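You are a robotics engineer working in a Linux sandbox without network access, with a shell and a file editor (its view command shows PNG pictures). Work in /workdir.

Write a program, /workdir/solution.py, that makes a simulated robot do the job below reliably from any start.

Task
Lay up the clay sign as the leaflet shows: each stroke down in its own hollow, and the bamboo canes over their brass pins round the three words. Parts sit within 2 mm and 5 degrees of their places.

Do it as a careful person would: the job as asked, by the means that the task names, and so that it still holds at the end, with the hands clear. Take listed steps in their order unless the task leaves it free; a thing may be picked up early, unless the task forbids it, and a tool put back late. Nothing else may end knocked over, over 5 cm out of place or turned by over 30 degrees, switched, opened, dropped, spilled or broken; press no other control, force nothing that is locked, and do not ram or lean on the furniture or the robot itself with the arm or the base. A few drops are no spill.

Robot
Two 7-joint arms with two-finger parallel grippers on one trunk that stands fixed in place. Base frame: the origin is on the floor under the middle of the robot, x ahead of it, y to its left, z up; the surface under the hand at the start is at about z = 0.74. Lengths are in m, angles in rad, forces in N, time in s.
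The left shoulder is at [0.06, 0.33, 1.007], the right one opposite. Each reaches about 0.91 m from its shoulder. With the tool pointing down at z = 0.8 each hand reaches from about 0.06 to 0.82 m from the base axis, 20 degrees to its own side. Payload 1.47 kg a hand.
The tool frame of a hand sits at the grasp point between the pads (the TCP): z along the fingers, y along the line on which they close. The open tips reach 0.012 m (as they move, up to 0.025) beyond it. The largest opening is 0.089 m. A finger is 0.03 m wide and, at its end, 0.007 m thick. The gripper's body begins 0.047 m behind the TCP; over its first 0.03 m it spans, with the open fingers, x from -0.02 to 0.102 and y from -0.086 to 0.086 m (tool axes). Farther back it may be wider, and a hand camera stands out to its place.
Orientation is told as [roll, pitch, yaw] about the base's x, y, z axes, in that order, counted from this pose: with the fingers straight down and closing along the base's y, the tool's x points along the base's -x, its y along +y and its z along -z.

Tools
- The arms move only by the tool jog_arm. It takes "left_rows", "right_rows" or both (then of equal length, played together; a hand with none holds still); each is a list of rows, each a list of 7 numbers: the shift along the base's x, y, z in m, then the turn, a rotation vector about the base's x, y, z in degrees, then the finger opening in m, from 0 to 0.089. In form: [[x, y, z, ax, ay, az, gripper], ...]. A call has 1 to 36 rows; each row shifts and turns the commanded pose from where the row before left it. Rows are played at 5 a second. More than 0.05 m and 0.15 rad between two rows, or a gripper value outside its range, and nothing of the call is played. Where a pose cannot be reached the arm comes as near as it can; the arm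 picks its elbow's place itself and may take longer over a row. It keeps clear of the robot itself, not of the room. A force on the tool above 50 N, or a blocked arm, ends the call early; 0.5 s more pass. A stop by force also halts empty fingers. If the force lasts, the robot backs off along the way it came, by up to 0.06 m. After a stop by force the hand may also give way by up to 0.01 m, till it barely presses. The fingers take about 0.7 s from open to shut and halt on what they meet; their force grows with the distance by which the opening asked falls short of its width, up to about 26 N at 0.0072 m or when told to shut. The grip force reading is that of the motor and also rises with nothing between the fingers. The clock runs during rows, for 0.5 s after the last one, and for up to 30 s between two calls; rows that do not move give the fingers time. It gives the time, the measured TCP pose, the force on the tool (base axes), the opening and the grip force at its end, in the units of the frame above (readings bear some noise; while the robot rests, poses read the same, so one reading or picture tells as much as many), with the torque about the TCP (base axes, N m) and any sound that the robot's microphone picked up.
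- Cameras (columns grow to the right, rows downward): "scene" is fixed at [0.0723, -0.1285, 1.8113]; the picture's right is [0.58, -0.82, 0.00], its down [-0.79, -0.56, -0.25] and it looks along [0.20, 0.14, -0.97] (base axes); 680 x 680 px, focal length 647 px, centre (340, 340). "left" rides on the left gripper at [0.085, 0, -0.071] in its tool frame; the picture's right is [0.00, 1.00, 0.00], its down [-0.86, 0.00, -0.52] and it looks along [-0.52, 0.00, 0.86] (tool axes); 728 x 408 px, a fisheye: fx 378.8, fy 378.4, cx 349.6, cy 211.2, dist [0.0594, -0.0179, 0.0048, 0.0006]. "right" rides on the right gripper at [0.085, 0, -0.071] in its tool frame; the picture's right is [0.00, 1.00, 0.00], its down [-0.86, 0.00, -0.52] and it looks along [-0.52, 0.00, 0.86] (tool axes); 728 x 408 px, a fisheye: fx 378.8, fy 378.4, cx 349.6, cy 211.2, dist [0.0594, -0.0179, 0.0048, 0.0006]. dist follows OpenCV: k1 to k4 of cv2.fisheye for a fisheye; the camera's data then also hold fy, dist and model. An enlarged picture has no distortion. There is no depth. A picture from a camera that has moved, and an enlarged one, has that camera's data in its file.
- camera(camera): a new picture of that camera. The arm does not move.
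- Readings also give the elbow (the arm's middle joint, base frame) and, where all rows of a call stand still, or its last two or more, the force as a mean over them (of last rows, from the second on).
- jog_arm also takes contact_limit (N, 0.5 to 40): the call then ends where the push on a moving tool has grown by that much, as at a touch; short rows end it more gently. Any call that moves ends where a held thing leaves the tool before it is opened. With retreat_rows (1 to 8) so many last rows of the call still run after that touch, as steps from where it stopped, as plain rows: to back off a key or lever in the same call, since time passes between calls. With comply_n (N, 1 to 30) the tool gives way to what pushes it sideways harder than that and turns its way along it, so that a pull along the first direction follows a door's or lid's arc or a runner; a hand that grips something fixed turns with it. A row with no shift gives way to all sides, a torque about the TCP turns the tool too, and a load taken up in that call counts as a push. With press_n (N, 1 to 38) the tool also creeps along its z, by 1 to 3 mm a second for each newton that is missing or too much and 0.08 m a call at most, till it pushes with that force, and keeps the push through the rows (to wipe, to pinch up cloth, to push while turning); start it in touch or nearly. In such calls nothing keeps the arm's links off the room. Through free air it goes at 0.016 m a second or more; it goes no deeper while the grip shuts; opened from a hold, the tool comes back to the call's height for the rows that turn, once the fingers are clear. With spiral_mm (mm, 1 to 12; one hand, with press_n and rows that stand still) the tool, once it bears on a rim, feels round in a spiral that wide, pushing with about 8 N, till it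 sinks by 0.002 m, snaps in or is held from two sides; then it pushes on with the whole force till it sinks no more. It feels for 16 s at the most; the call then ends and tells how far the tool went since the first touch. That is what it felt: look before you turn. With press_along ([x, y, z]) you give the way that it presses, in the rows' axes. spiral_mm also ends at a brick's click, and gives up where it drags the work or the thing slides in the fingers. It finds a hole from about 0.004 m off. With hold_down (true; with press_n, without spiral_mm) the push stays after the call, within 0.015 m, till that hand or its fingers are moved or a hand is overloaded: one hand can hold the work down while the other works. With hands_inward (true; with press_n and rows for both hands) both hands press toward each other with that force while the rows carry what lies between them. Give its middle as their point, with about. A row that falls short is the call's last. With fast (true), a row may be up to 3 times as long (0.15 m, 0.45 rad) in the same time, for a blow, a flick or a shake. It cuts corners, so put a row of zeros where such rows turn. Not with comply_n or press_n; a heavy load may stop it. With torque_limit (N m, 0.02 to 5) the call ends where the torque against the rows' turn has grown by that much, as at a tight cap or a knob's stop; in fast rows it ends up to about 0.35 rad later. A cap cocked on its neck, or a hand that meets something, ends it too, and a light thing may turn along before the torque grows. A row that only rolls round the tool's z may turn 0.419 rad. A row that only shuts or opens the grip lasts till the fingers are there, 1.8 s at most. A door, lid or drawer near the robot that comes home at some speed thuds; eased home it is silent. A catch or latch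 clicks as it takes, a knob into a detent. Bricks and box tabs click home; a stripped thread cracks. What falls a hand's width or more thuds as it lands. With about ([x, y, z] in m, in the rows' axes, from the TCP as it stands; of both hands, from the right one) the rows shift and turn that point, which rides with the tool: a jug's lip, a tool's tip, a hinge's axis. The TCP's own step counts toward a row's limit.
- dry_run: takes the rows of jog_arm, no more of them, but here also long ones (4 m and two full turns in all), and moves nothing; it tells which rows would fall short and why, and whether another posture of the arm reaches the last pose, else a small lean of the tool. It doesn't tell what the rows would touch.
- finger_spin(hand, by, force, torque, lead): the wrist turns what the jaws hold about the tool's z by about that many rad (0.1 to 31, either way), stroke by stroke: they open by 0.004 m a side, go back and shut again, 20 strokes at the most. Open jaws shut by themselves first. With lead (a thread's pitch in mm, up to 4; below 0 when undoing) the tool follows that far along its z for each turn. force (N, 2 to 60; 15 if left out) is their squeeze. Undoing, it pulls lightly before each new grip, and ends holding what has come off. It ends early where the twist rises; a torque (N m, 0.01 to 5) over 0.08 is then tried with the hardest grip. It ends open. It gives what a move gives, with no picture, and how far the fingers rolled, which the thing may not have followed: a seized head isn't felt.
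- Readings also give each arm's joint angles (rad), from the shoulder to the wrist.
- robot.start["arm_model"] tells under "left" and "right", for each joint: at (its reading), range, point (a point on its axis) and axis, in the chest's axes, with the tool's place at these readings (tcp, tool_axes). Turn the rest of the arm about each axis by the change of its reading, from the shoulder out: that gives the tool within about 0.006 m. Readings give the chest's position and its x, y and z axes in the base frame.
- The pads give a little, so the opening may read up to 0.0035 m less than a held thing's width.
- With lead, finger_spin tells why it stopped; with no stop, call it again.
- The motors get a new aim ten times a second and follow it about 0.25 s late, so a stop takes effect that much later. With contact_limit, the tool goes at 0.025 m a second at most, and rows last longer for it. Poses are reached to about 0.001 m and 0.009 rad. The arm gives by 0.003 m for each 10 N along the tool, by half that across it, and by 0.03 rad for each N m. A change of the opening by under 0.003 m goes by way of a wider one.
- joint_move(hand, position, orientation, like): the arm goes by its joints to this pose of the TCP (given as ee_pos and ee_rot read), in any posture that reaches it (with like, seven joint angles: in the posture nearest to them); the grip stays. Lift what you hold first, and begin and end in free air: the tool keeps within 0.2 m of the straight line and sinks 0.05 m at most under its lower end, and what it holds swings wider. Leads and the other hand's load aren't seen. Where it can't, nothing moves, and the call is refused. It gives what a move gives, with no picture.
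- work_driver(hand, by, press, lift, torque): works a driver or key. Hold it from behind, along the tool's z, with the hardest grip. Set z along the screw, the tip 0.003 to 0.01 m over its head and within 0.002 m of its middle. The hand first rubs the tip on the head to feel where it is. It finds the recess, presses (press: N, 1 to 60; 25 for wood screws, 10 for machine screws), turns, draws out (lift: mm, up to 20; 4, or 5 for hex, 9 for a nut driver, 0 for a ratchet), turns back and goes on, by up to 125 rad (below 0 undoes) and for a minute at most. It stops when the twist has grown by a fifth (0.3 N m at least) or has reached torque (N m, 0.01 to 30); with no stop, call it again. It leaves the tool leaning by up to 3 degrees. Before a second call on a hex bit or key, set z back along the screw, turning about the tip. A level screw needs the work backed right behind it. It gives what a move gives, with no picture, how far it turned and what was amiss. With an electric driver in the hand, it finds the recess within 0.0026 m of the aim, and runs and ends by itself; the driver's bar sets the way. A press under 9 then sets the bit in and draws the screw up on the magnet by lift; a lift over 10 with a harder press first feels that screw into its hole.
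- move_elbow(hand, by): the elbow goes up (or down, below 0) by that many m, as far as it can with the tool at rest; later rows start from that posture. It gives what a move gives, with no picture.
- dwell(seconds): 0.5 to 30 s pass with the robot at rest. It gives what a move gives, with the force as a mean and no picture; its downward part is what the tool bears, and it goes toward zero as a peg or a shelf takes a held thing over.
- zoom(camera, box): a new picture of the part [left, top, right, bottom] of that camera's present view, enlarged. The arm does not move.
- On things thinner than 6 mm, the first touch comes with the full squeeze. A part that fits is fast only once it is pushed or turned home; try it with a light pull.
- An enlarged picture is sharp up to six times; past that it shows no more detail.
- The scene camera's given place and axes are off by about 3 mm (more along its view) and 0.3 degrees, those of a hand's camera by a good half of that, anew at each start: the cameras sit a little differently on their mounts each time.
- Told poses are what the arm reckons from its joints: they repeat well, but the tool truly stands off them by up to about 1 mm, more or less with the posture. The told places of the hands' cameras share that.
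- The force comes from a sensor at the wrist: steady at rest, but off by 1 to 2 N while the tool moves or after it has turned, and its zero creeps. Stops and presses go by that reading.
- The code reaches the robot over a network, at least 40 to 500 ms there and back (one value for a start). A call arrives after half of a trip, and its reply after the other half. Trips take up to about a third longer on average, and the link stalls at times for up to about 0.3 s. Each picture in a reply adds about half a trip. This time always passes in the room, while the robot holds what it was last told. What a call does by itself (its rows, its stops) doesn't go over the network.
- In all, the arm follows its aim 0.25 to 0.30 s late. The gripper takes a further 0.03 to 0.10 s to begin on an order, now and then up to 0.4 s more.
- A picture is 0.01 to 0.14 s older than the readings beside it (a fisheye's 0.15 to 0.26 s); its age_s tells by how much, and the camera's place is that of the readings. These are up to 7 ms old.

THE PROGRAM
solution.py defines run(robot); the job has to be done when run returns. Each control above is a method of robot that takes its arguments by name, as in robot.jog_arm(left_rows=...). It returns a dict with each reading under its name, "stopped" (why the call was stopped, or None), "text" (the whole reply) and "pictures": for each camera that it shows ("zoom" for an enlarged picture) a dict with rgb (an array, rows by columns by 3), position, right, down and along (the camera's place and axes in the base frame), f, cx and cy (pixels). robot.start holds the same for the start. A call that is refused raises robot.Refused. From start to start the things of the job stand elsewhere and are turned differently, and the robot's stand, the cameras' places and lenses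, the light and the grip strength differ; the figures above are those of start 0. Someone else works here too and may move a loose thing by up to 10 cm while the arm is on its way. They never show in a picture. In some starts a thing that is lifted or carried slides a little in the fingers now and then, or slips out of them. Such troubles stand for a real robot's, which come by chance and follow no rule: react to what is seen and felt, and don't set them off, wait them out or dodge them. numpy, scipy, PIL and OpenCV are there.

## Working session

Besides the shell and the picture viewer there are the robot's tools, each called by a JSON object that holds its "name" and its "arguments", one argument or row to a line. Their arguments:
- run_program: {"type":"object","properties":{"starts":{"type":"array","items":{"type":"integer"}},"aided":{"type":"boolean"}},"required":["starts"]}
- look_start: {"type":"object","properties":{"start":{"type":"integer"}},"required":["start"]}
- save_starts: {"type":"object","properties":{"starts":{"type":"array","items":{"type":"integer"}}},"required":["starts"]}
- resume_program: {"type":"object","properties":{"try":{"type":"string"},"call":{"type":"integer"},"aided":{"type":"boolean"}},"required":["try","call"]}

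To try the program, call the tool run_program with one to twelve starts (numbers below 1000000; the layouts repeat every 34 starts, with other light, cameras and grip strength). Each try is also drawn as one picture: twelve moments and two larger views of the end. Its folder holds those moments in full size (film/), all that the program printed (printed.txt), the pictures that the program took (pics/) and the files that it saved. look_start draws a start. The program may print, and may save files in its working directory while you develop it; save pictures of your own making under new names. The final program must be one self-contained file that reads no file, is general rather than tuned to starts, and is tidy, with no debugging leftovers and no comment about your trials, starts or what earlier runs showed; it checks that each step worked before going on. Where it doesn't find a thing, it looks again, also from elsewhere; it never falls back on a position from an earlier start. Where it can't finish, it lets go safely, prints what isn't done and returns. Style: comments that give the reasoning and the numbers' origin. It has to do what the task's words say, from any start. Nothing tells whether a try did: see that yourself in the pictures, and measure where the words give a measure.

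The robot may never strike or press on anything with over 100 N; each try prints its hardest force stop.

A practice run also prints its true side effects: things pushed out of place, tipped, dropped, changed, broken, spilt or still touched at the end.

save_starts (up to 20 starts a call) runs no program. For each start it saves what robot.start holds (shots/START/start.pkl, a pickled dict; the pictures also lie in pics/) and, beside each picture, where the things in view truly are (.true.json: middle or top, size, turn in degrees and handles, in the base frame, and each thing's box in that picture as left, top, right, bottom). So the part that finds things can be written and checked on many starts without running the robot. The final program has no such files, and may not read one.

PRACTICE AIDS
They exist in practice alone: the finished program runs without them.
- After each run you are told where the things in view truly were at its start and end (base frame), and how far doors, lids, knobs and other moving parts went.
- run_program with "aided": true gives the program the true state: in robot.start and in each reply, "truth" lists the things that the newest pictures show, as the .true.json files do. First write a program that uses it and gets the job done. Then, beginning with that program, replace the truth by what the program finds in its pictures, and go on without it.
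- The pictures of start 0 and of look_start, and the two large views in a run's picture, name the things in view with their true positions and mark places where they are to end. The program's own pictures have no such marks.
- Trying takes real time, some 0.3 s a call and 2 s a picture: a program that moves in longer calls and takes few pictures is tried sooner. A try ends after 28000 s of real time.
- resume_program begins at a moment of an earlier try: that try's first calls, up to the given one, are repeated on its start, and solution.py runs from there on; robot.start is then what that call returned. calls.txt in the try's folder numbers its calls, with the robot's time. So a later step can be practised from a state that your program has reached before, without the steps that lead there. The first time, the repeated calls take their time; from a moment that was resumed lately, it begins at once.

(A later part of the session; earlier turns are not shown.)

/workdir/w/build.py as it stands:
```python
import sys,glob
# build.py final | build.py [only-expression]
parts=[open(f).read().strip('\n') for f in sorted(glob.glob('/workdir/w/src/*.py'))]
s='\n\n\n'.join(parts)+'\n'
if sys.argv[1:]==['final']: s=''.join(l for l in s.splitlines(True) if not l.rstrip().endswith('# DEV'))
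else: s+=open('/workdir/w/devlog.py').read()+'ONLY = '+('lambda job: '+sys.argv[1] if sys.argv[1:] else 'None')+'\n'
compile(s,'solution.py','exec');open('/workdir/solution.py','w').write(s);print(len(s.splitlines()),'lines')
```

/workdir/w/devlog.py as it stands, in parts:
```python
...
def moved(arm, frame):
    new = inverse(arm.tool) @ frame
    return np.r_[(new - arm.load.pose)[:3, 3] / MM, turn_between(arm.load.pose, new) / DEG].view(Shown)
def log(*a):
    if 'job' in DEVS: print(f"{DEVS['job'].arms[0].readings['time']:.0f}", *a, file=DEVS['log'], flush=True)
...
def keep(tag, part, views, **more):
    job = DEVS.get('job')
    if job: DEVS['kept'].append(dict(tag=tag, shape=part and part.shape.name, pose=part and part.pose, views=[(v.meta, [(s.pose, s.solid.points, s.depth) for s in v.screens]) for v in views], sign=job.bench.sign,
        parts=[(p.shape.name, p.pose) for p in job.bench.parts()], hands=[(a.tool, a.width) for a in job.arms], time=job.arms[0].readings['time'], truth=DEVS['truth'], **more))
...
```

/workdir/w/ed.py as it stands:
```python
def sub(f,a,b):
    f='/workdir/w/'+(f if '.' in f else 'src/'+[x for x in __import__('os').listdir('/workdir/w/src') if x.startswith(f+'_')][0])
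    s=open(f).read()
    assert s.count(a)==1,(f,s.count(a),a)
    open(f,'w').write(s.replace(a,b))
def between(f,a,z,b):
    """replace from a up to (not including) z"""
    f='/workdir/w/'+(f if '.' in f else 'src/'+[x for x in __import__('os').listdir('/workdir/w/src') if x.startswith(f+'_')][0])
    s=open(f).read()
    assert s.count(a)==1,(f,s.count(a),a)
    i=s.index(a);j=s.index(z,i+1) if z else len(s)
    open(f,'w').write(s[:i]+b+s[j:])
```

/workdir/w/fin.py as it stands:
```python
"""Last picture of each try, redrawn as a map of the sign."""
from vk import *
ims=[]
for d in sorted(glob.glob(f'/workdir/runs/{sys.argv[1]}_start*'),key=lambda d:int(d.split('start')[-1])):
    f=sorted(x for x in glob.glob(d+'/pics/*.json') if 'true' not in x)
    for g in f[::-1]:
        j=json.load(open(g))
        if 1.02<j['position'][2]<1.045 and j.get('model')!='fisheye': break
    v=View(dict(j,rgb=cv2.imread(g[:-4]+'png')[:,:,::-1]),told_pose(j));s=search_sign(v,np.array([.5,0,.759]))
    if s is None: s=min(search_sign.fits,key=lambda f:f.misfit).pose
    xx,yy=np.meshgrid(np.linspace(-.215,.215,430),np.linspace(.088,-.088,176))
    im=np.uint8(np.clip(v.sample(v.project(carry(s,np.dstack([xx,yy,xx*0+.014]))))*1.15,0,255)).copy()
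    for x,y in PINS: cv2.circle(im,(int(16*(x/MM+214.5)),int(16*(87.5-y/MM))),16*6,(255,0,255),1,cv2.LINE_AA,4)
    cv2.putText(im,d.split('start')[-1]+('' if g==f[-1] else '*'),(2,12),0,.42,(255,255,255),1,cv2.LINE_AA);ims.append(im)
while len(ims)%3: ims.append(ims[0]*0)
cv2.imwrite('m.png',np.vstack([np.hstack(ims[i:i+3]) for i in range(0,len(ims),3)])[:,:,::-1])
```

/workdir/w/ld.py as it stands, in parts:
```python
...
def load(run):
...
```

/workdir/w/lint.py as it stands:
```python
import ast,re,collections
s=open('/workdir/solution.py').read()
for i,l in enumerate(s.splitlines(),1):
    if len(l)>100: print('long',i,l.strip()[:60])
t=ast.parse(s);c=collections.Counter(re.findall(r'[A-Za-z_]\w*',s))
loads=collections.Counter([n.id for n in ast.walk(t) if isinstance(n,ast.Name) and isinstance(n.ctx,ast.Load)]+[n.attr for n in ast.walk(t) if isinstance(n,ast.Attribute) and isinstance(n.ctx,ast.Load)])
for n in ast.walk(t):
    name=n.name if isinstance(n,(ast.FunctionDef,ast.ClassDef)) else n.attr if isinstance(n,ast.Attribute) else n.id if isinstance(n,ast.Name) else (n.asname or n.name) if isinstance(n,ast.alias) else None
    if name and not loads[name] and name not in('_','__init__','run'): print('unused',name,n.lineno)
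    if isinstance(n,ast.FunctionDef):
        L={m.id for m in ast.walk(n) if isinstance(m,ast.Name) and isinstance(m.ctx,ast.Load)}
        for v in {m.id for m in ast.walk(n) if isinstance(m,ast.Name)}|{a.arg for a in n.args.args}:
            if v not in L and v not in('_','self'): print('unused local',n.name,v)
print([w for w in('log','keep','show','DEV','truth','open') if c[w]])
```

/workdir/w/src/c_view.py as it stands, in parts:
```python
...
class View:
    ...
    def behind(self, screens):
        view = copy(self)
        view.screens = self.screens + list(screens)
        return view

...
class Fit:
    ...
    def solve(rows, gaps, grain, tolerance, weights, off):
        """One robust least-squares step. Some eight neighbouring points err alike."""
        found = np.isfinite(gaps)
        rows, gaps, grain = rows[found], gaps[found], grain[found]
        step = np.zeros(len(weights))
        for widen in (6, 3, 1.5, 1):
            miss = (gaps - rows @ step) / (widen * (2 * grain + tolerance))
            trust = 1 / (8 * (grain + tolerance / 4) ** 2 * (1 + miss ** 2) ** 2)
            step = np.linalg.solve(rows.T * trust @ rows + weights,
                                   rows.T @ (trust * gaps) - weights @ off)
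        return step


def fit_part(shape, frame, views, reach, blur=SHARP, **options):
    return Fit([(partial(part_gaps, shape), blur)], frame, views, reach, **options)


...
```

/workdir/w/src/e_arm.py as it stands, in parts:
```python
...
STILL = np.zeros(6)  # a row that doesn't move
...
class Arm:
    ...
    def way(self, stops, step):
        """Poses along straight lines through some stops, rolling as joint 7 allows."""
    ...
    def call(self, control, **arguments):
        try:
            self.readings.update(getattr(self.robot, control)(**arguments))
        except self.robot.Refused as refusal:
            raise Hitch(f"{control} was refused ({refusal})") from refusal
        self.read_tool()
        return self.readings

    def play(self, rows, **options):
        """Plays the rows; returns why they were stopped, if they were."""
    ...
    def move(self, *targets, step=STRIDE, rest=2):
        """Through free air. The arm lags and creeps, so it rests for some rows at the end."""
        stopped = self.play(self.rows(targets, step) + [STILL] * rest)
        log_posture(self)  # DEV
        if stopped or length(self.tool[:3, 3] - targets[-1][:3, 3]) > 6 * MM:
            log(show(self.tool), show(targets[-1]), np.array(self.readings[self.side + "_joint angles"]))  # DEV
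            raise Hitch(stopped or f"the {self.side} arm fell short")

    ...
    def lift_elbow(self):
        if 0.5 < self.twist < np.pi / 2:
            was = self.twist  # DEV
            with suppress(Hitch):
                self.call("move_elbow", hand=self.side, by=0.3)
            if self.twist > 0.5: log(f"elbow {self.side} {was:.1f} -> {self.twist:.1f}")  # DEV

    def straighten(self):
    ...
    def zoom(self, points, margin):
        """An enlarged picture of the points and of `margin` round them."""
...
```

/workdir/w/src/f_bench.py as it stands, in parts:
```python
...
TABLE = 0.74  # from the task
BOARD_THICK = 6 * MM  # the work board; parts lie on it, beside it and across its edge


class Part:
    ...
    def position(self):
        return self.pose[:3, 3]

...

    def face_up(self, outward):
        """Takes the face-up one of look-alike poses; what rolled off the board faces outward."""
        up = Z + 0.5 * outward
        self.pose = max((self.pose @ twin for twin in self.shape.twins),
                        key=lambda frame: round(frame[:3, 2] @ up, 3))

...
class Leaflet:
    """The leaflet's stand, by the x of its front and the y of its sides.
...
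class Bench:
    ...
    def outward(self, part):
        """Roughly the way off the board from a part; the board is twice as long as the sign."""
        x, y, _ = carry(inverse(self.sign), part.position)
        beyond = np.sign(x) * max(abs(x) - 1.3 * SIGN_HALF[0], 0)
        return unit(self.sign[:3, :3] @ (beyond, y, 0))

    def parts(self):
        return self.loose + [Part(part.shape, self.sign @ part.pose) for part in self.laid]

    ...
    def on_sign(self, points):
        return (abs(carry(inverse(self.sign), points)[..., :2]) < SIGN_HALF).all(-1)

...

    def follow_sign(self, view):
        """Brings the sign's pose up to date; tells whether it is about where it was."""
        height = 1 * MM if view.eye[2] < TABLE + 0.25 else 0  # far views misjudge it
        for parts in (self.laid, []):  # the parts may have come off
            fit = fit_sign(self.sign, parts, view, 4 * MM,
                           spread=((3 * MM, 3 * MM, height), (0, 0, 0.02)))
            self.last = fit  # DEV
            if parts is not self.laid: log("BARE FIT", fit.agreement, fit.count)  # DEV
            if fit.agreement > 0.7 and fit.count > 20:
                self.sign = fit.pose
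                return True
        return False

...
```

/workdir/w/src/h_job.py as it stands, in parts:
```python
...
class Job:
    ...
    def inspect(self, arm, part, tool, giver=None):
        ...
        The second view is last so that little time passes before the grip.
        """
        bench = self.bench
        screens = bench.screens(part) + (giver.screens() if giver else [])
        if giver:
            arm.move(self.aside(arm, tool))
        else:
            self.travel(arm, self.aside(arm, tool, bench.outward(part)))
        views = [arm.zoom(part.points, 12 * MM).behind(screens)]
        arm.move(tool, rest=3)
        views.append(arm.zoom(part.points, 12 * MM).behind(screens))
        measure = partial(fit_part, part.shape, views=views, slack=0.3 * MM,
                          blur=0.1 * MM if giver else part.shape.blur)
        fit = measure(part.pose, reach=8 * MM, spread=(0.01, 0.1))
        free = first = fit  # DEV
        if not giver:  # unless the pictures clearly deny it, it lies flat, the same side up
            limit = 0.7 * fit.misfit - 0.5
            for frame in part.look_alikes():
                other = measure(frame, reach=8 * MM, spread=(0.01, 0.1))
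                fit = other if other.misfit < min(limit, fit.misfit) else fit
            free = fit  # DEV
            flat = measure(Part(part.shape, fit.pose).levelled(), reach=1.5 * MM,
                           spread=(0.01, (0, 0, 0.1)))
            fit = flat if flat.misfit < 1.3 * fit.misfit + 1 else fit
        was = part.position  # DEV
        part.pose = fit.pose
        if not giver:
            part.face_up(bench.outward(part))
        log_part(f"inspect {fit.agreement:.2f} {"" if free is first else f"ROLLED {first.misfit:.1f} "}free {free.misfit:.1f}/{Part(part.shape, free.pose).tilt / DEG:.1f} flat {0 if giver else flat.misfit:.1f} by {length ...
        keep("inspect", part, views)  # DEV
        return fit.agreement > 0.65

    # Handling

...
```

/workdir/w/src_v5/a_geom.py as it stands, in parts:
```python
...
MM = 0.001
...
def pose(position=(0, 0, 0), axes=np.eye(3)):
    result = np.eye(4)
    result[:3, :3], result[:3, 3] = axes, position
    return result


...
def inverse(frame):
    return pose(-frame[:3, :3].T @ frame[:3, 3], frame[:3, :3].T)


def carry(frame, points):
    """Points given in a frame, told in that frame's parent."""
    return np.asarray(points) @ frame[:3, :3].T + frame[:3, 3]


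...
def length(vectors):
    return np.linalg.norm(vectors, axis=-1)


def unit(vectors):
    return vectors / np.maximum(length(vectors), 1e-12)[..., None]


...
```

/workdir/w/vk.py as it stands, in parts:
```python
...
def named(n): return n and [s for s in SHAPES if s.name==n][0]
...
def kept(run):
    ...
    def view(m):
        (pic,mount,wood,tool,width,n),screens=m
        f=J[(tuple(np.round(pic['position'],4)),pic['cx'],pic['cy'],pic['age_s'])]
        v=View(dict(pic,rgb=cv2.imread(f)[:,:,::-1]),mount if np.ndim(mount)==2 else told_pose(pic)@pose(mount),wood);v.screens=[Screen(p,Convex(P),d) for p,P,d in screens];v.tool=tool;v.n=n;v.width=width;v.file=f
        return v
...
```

```bash
cd /workdir/w; export OMP_NUM_THREADS=1 OPENBLAS_NUM_THREADS=1; cp -r src src_v6; cat > e20.py <<'E'
from ed import *
sub('e','''                self.call("move_elbow", hand=self.side, by=0.3)
''','''                self.call("move_elbow", hand=self.side, by=0.3)
                self.play([STILL] * 2)  # a stretched arm drags the tool along; rows bring it back
''')
sub('f','''BOARD_THICK = 6 * MM  # the work board; parts lie on it, beside it and across its edge
''','''BOARD_THICK = 6 * MM  # the work board; parts lie on it, beside it and across its edge
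BOARD_HALF, BOARD_MIDDLE = (0.405, 0.178), (0, -0.068)  # in the sign's frame, give or take 30 mm
''')
between('f','''        """Roughly the way off the board''','    def parts','''        """Roughly the way off the board from a part: over the nearest edge, or between two."""
        offset = carry(inverse(self.sign), part.position)[:2] - BOARD_MIDDLE
        nearness = np.exp((abs(offset) - BOARD_HALF) / (30 * MM))
        return self.sign[:3, :2] @ unit(np.copysign(nearness, offset))

''')
between('f','    def face_up','        self.pose = max(','''    def face_up(self, rolled):
        """Takes the face-up one of look-alike poses; on its side, a part faces the way it rolled."""
        up = Z + 0.5 * unit(rolled)
''')
sub('f','''    def follow_sign(self, view):''','''    def follow_neighbours(self, subject, views):
        """Measures anew, in close views of a part, the loose ones that could be in the way."""
        near = KDTree(subject.points)
        for part in self.loose:
            if part is not subject and near.query(part.points)[0].min() < 25 * MM:
                screens = self.screens(part)
                fit = fit_part(part.shape, part.pose, [view.behind(screens) for view in views],
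                               5 * MM, part.shape.blur, spread=(3 * MM, 3 * MM / part.shape.radius))
                log("neighbour", part.shape.name, f"{fit.agreement:.2f}/{fit.count}", ((fit.pose - part.pose)[:3, 3] / MM).view(Shown))  # DEV
                if fit.agreement > 0.75 and fit.count > 40:
                    part.pose = fit.pose

    def follow_sign(self, view):''')
sub('h','''        views = [arm.zoom(part.points, 12 * MM).behind(screens)]
        arm.move(tool, rest=3)
        views.append(arm.zoom(part.points, 12 * MM).behind(screens))
        measure = partial(fit_part, part.shape, views=views, slack=0.3 * MM,
                          blur=0.1 * MM if giver else part.shape.blur)''','''        views = [arm.zoom(part.points, 12 * MM)]
        arm.move(tool, rest=3)
        views.append(arm.zoom(part.points, 12 * MM))
        measure = partial(fit_part, part.shape, views=[view.behind(screens) for view in views],
                          slack=0.3 * MM, blur=0.1 * MM if giver else part.shape.blur)''')
sub('h','''        was = part.position  # DEV
        part.pose = fit.pose
        if not giver:
            part.face_up(bench.outward(part))
''','''        was = part.position  # DEV
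        # If it has rolled, then off the board, the way it leant before and the way it has moved.
        rolled = bench.outward(part) + (1, 1, 0) * (
            3 * part.pose[:3, 2] + (fit.pose[:3, 3] - part.position) / (10 * MM))
        part.pose = fit.pose
        if not giver:
            part.face_up(rolled)
            bench.follow_neighbours(part, views)
''')
sub('h','''keep("inspect", part, views)''','''keep("inspect", part, [view.behind(screens) for view in views])''')
E
python e20.py; cat > t42.py <<'E'
"""neighbours and face-up cues on kept inspections"""
from vk import *
import core
from multiprocessing import Pool
def job(run):
  out=[];core.log=lambda *a:out.append(' '.join([run,str(k['n']),k['shape'].name[:10],*map(str,a)]));last={}
  for k in kept(run):
    if k['tag'] not in('inspect','recognise') or not k['shape']: continue
    b=Bench();b.sign=k['sign'];b.leaflet=Leaflet(b.sign[0,3]+.118,b.sign[1,3]-.214,b.sign[1,3]+.214)
    p=Part(k['shape'],k['pose'])
    if p.position[2]>.78: continue
    if not p.upright and len(p.shape.twins)>1 and p.shape.colour!='bamboo':
        o=last.get(p.shape.name,p.pose);n=p.pose[:3,2]*(1,1,0)
        if k['tag']=='recognise' or o[2,2]>.7: out.append(f"SIDE {run} {k['n']} {k['tag']} {p.shape.name} out {b.outward(p)@n:.2f} lean {3*o[:3,2]@n:.2f} moved {(p.pose-o)[:3,3]@n/.01:.2f}")
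    last[p.shape.name]=p.pose
    if k['tag']=='inspect':
        b.loose=[Part(named(n),q) for n,q in k['parts'] if not b.on_sign(q[:3,3]) and length((q-p.pose)[:3,3])>1e-6]+[p]
        if any(KDTree(p.points).query(q.points)[0].min()<.025 for q in b.loose[:-1]):
            V=k['get']()
            for v in V: v.screens=v.screens[:9]
            b.follow_neighbours(p,V)
  return out
runs=[f"{r}.{d.split('start')[-1]}" for r in sys.argv[1:] for d in sorted(glob.glob(f'/workdir/runs/{int(r):03d}_*'))]
R=sum(Pool(2).map(job,runs),[]);print('\n'.join(R))
E
python t42.py 14 16 21 > o1.txt; grep SIDE o1.txt; grep -c neighbour o1.txt; grep neighbour o1.txt | grep -v "/[0-9] \|/[1-3][0-9] " | grep "^21" | sed 's/neighbour/</; s/ stroke//' | head -50
```

```text
SIDE 16.2022 41 inspect short green stroke out 0.95 lean 0.51 moved 0.77
SIDE 16.5247 15 recognise drop red stroke out 0.85 lean 3.00 moved 0.00
SIDE 21.20401 58 inspect short blue stroke out 0.99 lean -0.19 moved 0.03
SIDE 21.20411 15 recognise drop red stroke out 0.85 lean 3.00 moved 0.00
SIDE 21.20414 17 recognise drop red stroke out 0.88 lean 3.00 moved 0.00
SIDE 21.20414 75 inspect short red stroke out -0.39 lean -0.28 moved -0.67
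SIDE 21.20416 38 inspect short green stroke out 0.95 lean 0.52 moved 1.15
SIDE 21.20421 16 recognise drop red stroke out 0.86 lean 3.00 moved 0.00
SIDE 21.20422 59 inspect short blue stroke out 0.99 lean 0.07 moved 0.28
SIDE 21.20424 27 recognise short red stroke out 1.00 lean 0.18 moved 0.74
SIDE 21.20430 14 recognise drop red stroke out 0.96 lean 3.00 moved 0.00
52
21.20401 49 hooked blu < short cane 0.95/165 [-1.6 2.4 1.5]
21.20401 90 short cane < long cane 0.96/114 [-1.6 0 1.3]
21.20414 95 short cane < long cane 0.90/120 [0.2 1.3 0.4]
21.20416 34 long green < short red 1.00/46 [0.3 0.9 2.4]
21.20416 93 short cane < long cane 0.87/340 [2.6 -2.1 0.5]
21.20416 95 short cane < long cane 0.91/256 [3.2 -2.3 -0.1]
21.20416 97 short cane < long cane 0.86/354 [2.6 -2.1 0.6]
21.20416 101 short cane < long cane 0.90/335 [2.5 -0.9 0.6]
21.20416 105 short cane < long cane 0.89/340 [3.6 -1.7 0.4]
21.20416 107 short cane < long cane 0.89/276 [3.2 -1.3 0.7]
21.20416 109 short cane < long cane 0.89/340 [3.5 -1.7 0.7]
21.20422 88 short cane < long cane 1.00/43 [0.8 -1 0.3]
21.20426 48 hooked blu < short cane 0.94/189 [-1.6 2.6 1.7]
21.20426 79 drop red s < short cane 0.55/75 [-0.8 0.1 3.8]
```

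```bash
cd /workdir/w; export OMP_NUM_THREADS=1 OPENBLAS_NUM_THREADS=1; cat > t43.py <<'E'
from vk import *
for r in sys.argv[1:]:
  F=[];M=[]
  for d in sorted(glob.glob(f'/workdir/runs/{int(r):03d}_*')):
    T=[t for t in pickle.load(open(d+'/track.pkl','rb')) if t[0]=='jog_arm']
    for a,b in zip(T,T[1:]):
        h='left' if 'left_rows' in b[1] else 'right';M.append((round(length(np.array(b[2][h+'_ft_force'])),1),d[-5:],b[2]['time']))
        if h+'_rows' in a[1] and a[1][h+'_rows'][-1][6]==0 and b[1][h+'_rows'][-1][6]>0: F.append(M[-1][0])
  print(r,len(F),np.percentile(F,[50,90,99,100]),sorted(M)[-4:])
E
python t43.py 14 21; sed -i 's/s=search_sign(v,np.array(\[.5,0,.759\]))/s=search_sign(View(dict(j,rgb=v.rgb),v.pose,wood_colour(Chart(v,np.r_[v.eye[:2],.74],.3,4*MM))),np.array([.5,0,.759]),[Part(sh,h) for sh in SHAPES for h in sh.homes])/' fin.py; python fin.py 021; python build.py final; python lint.py; python build.py
```

```text
14 207 [ 0.5   3.14 14.23 15.6 ] [(8.9, 'art32', 605.4), (14.7, 'art31', 610.9), (15.4, 'art28', 303.4), (15.6, 'art18', 334.9)]
21 224 [0.2 0.5 0.6 0.7] [(8.0, '20416', 165.1), (8.1, '20416', 167.0), (8.3, '20416', 149.9), (10.0, '20421', 538.8)]
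2050 lines
long 1056 """Takes the face-up one of look-alike poses; on its side, a
['log', 'keep', 'show']
2174 lines
```

View /workdir/w/m.png

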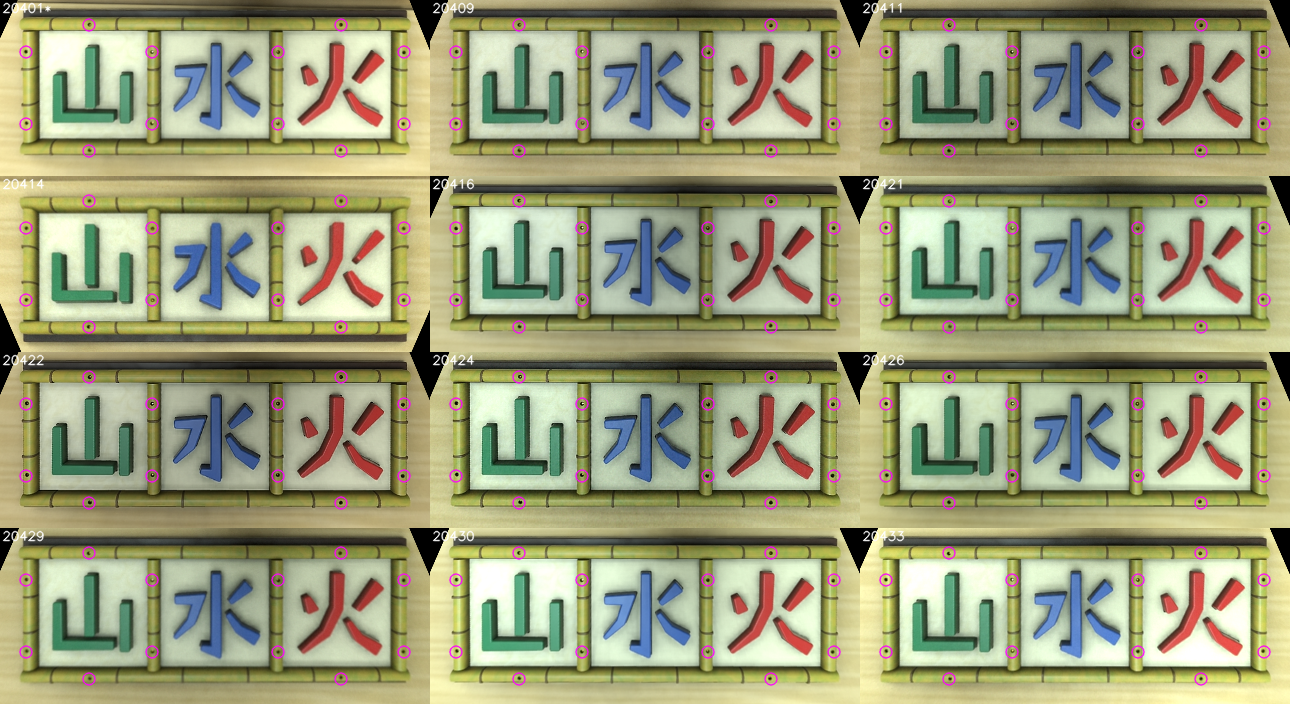

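```bash
cd /workdir/w; python - <<'E'
from ed import *
sub('f','Takes the face-up one of look-alike poses; on its side, a part faces the way it rolled.','Takes the face-up one of look-alike poses; on its side, it faces the way it rolled.')
E
python build.py final; python lint.py; python build.py
```

```text
2050 lines
['log', 'keep', 'show']
2174 lines
```

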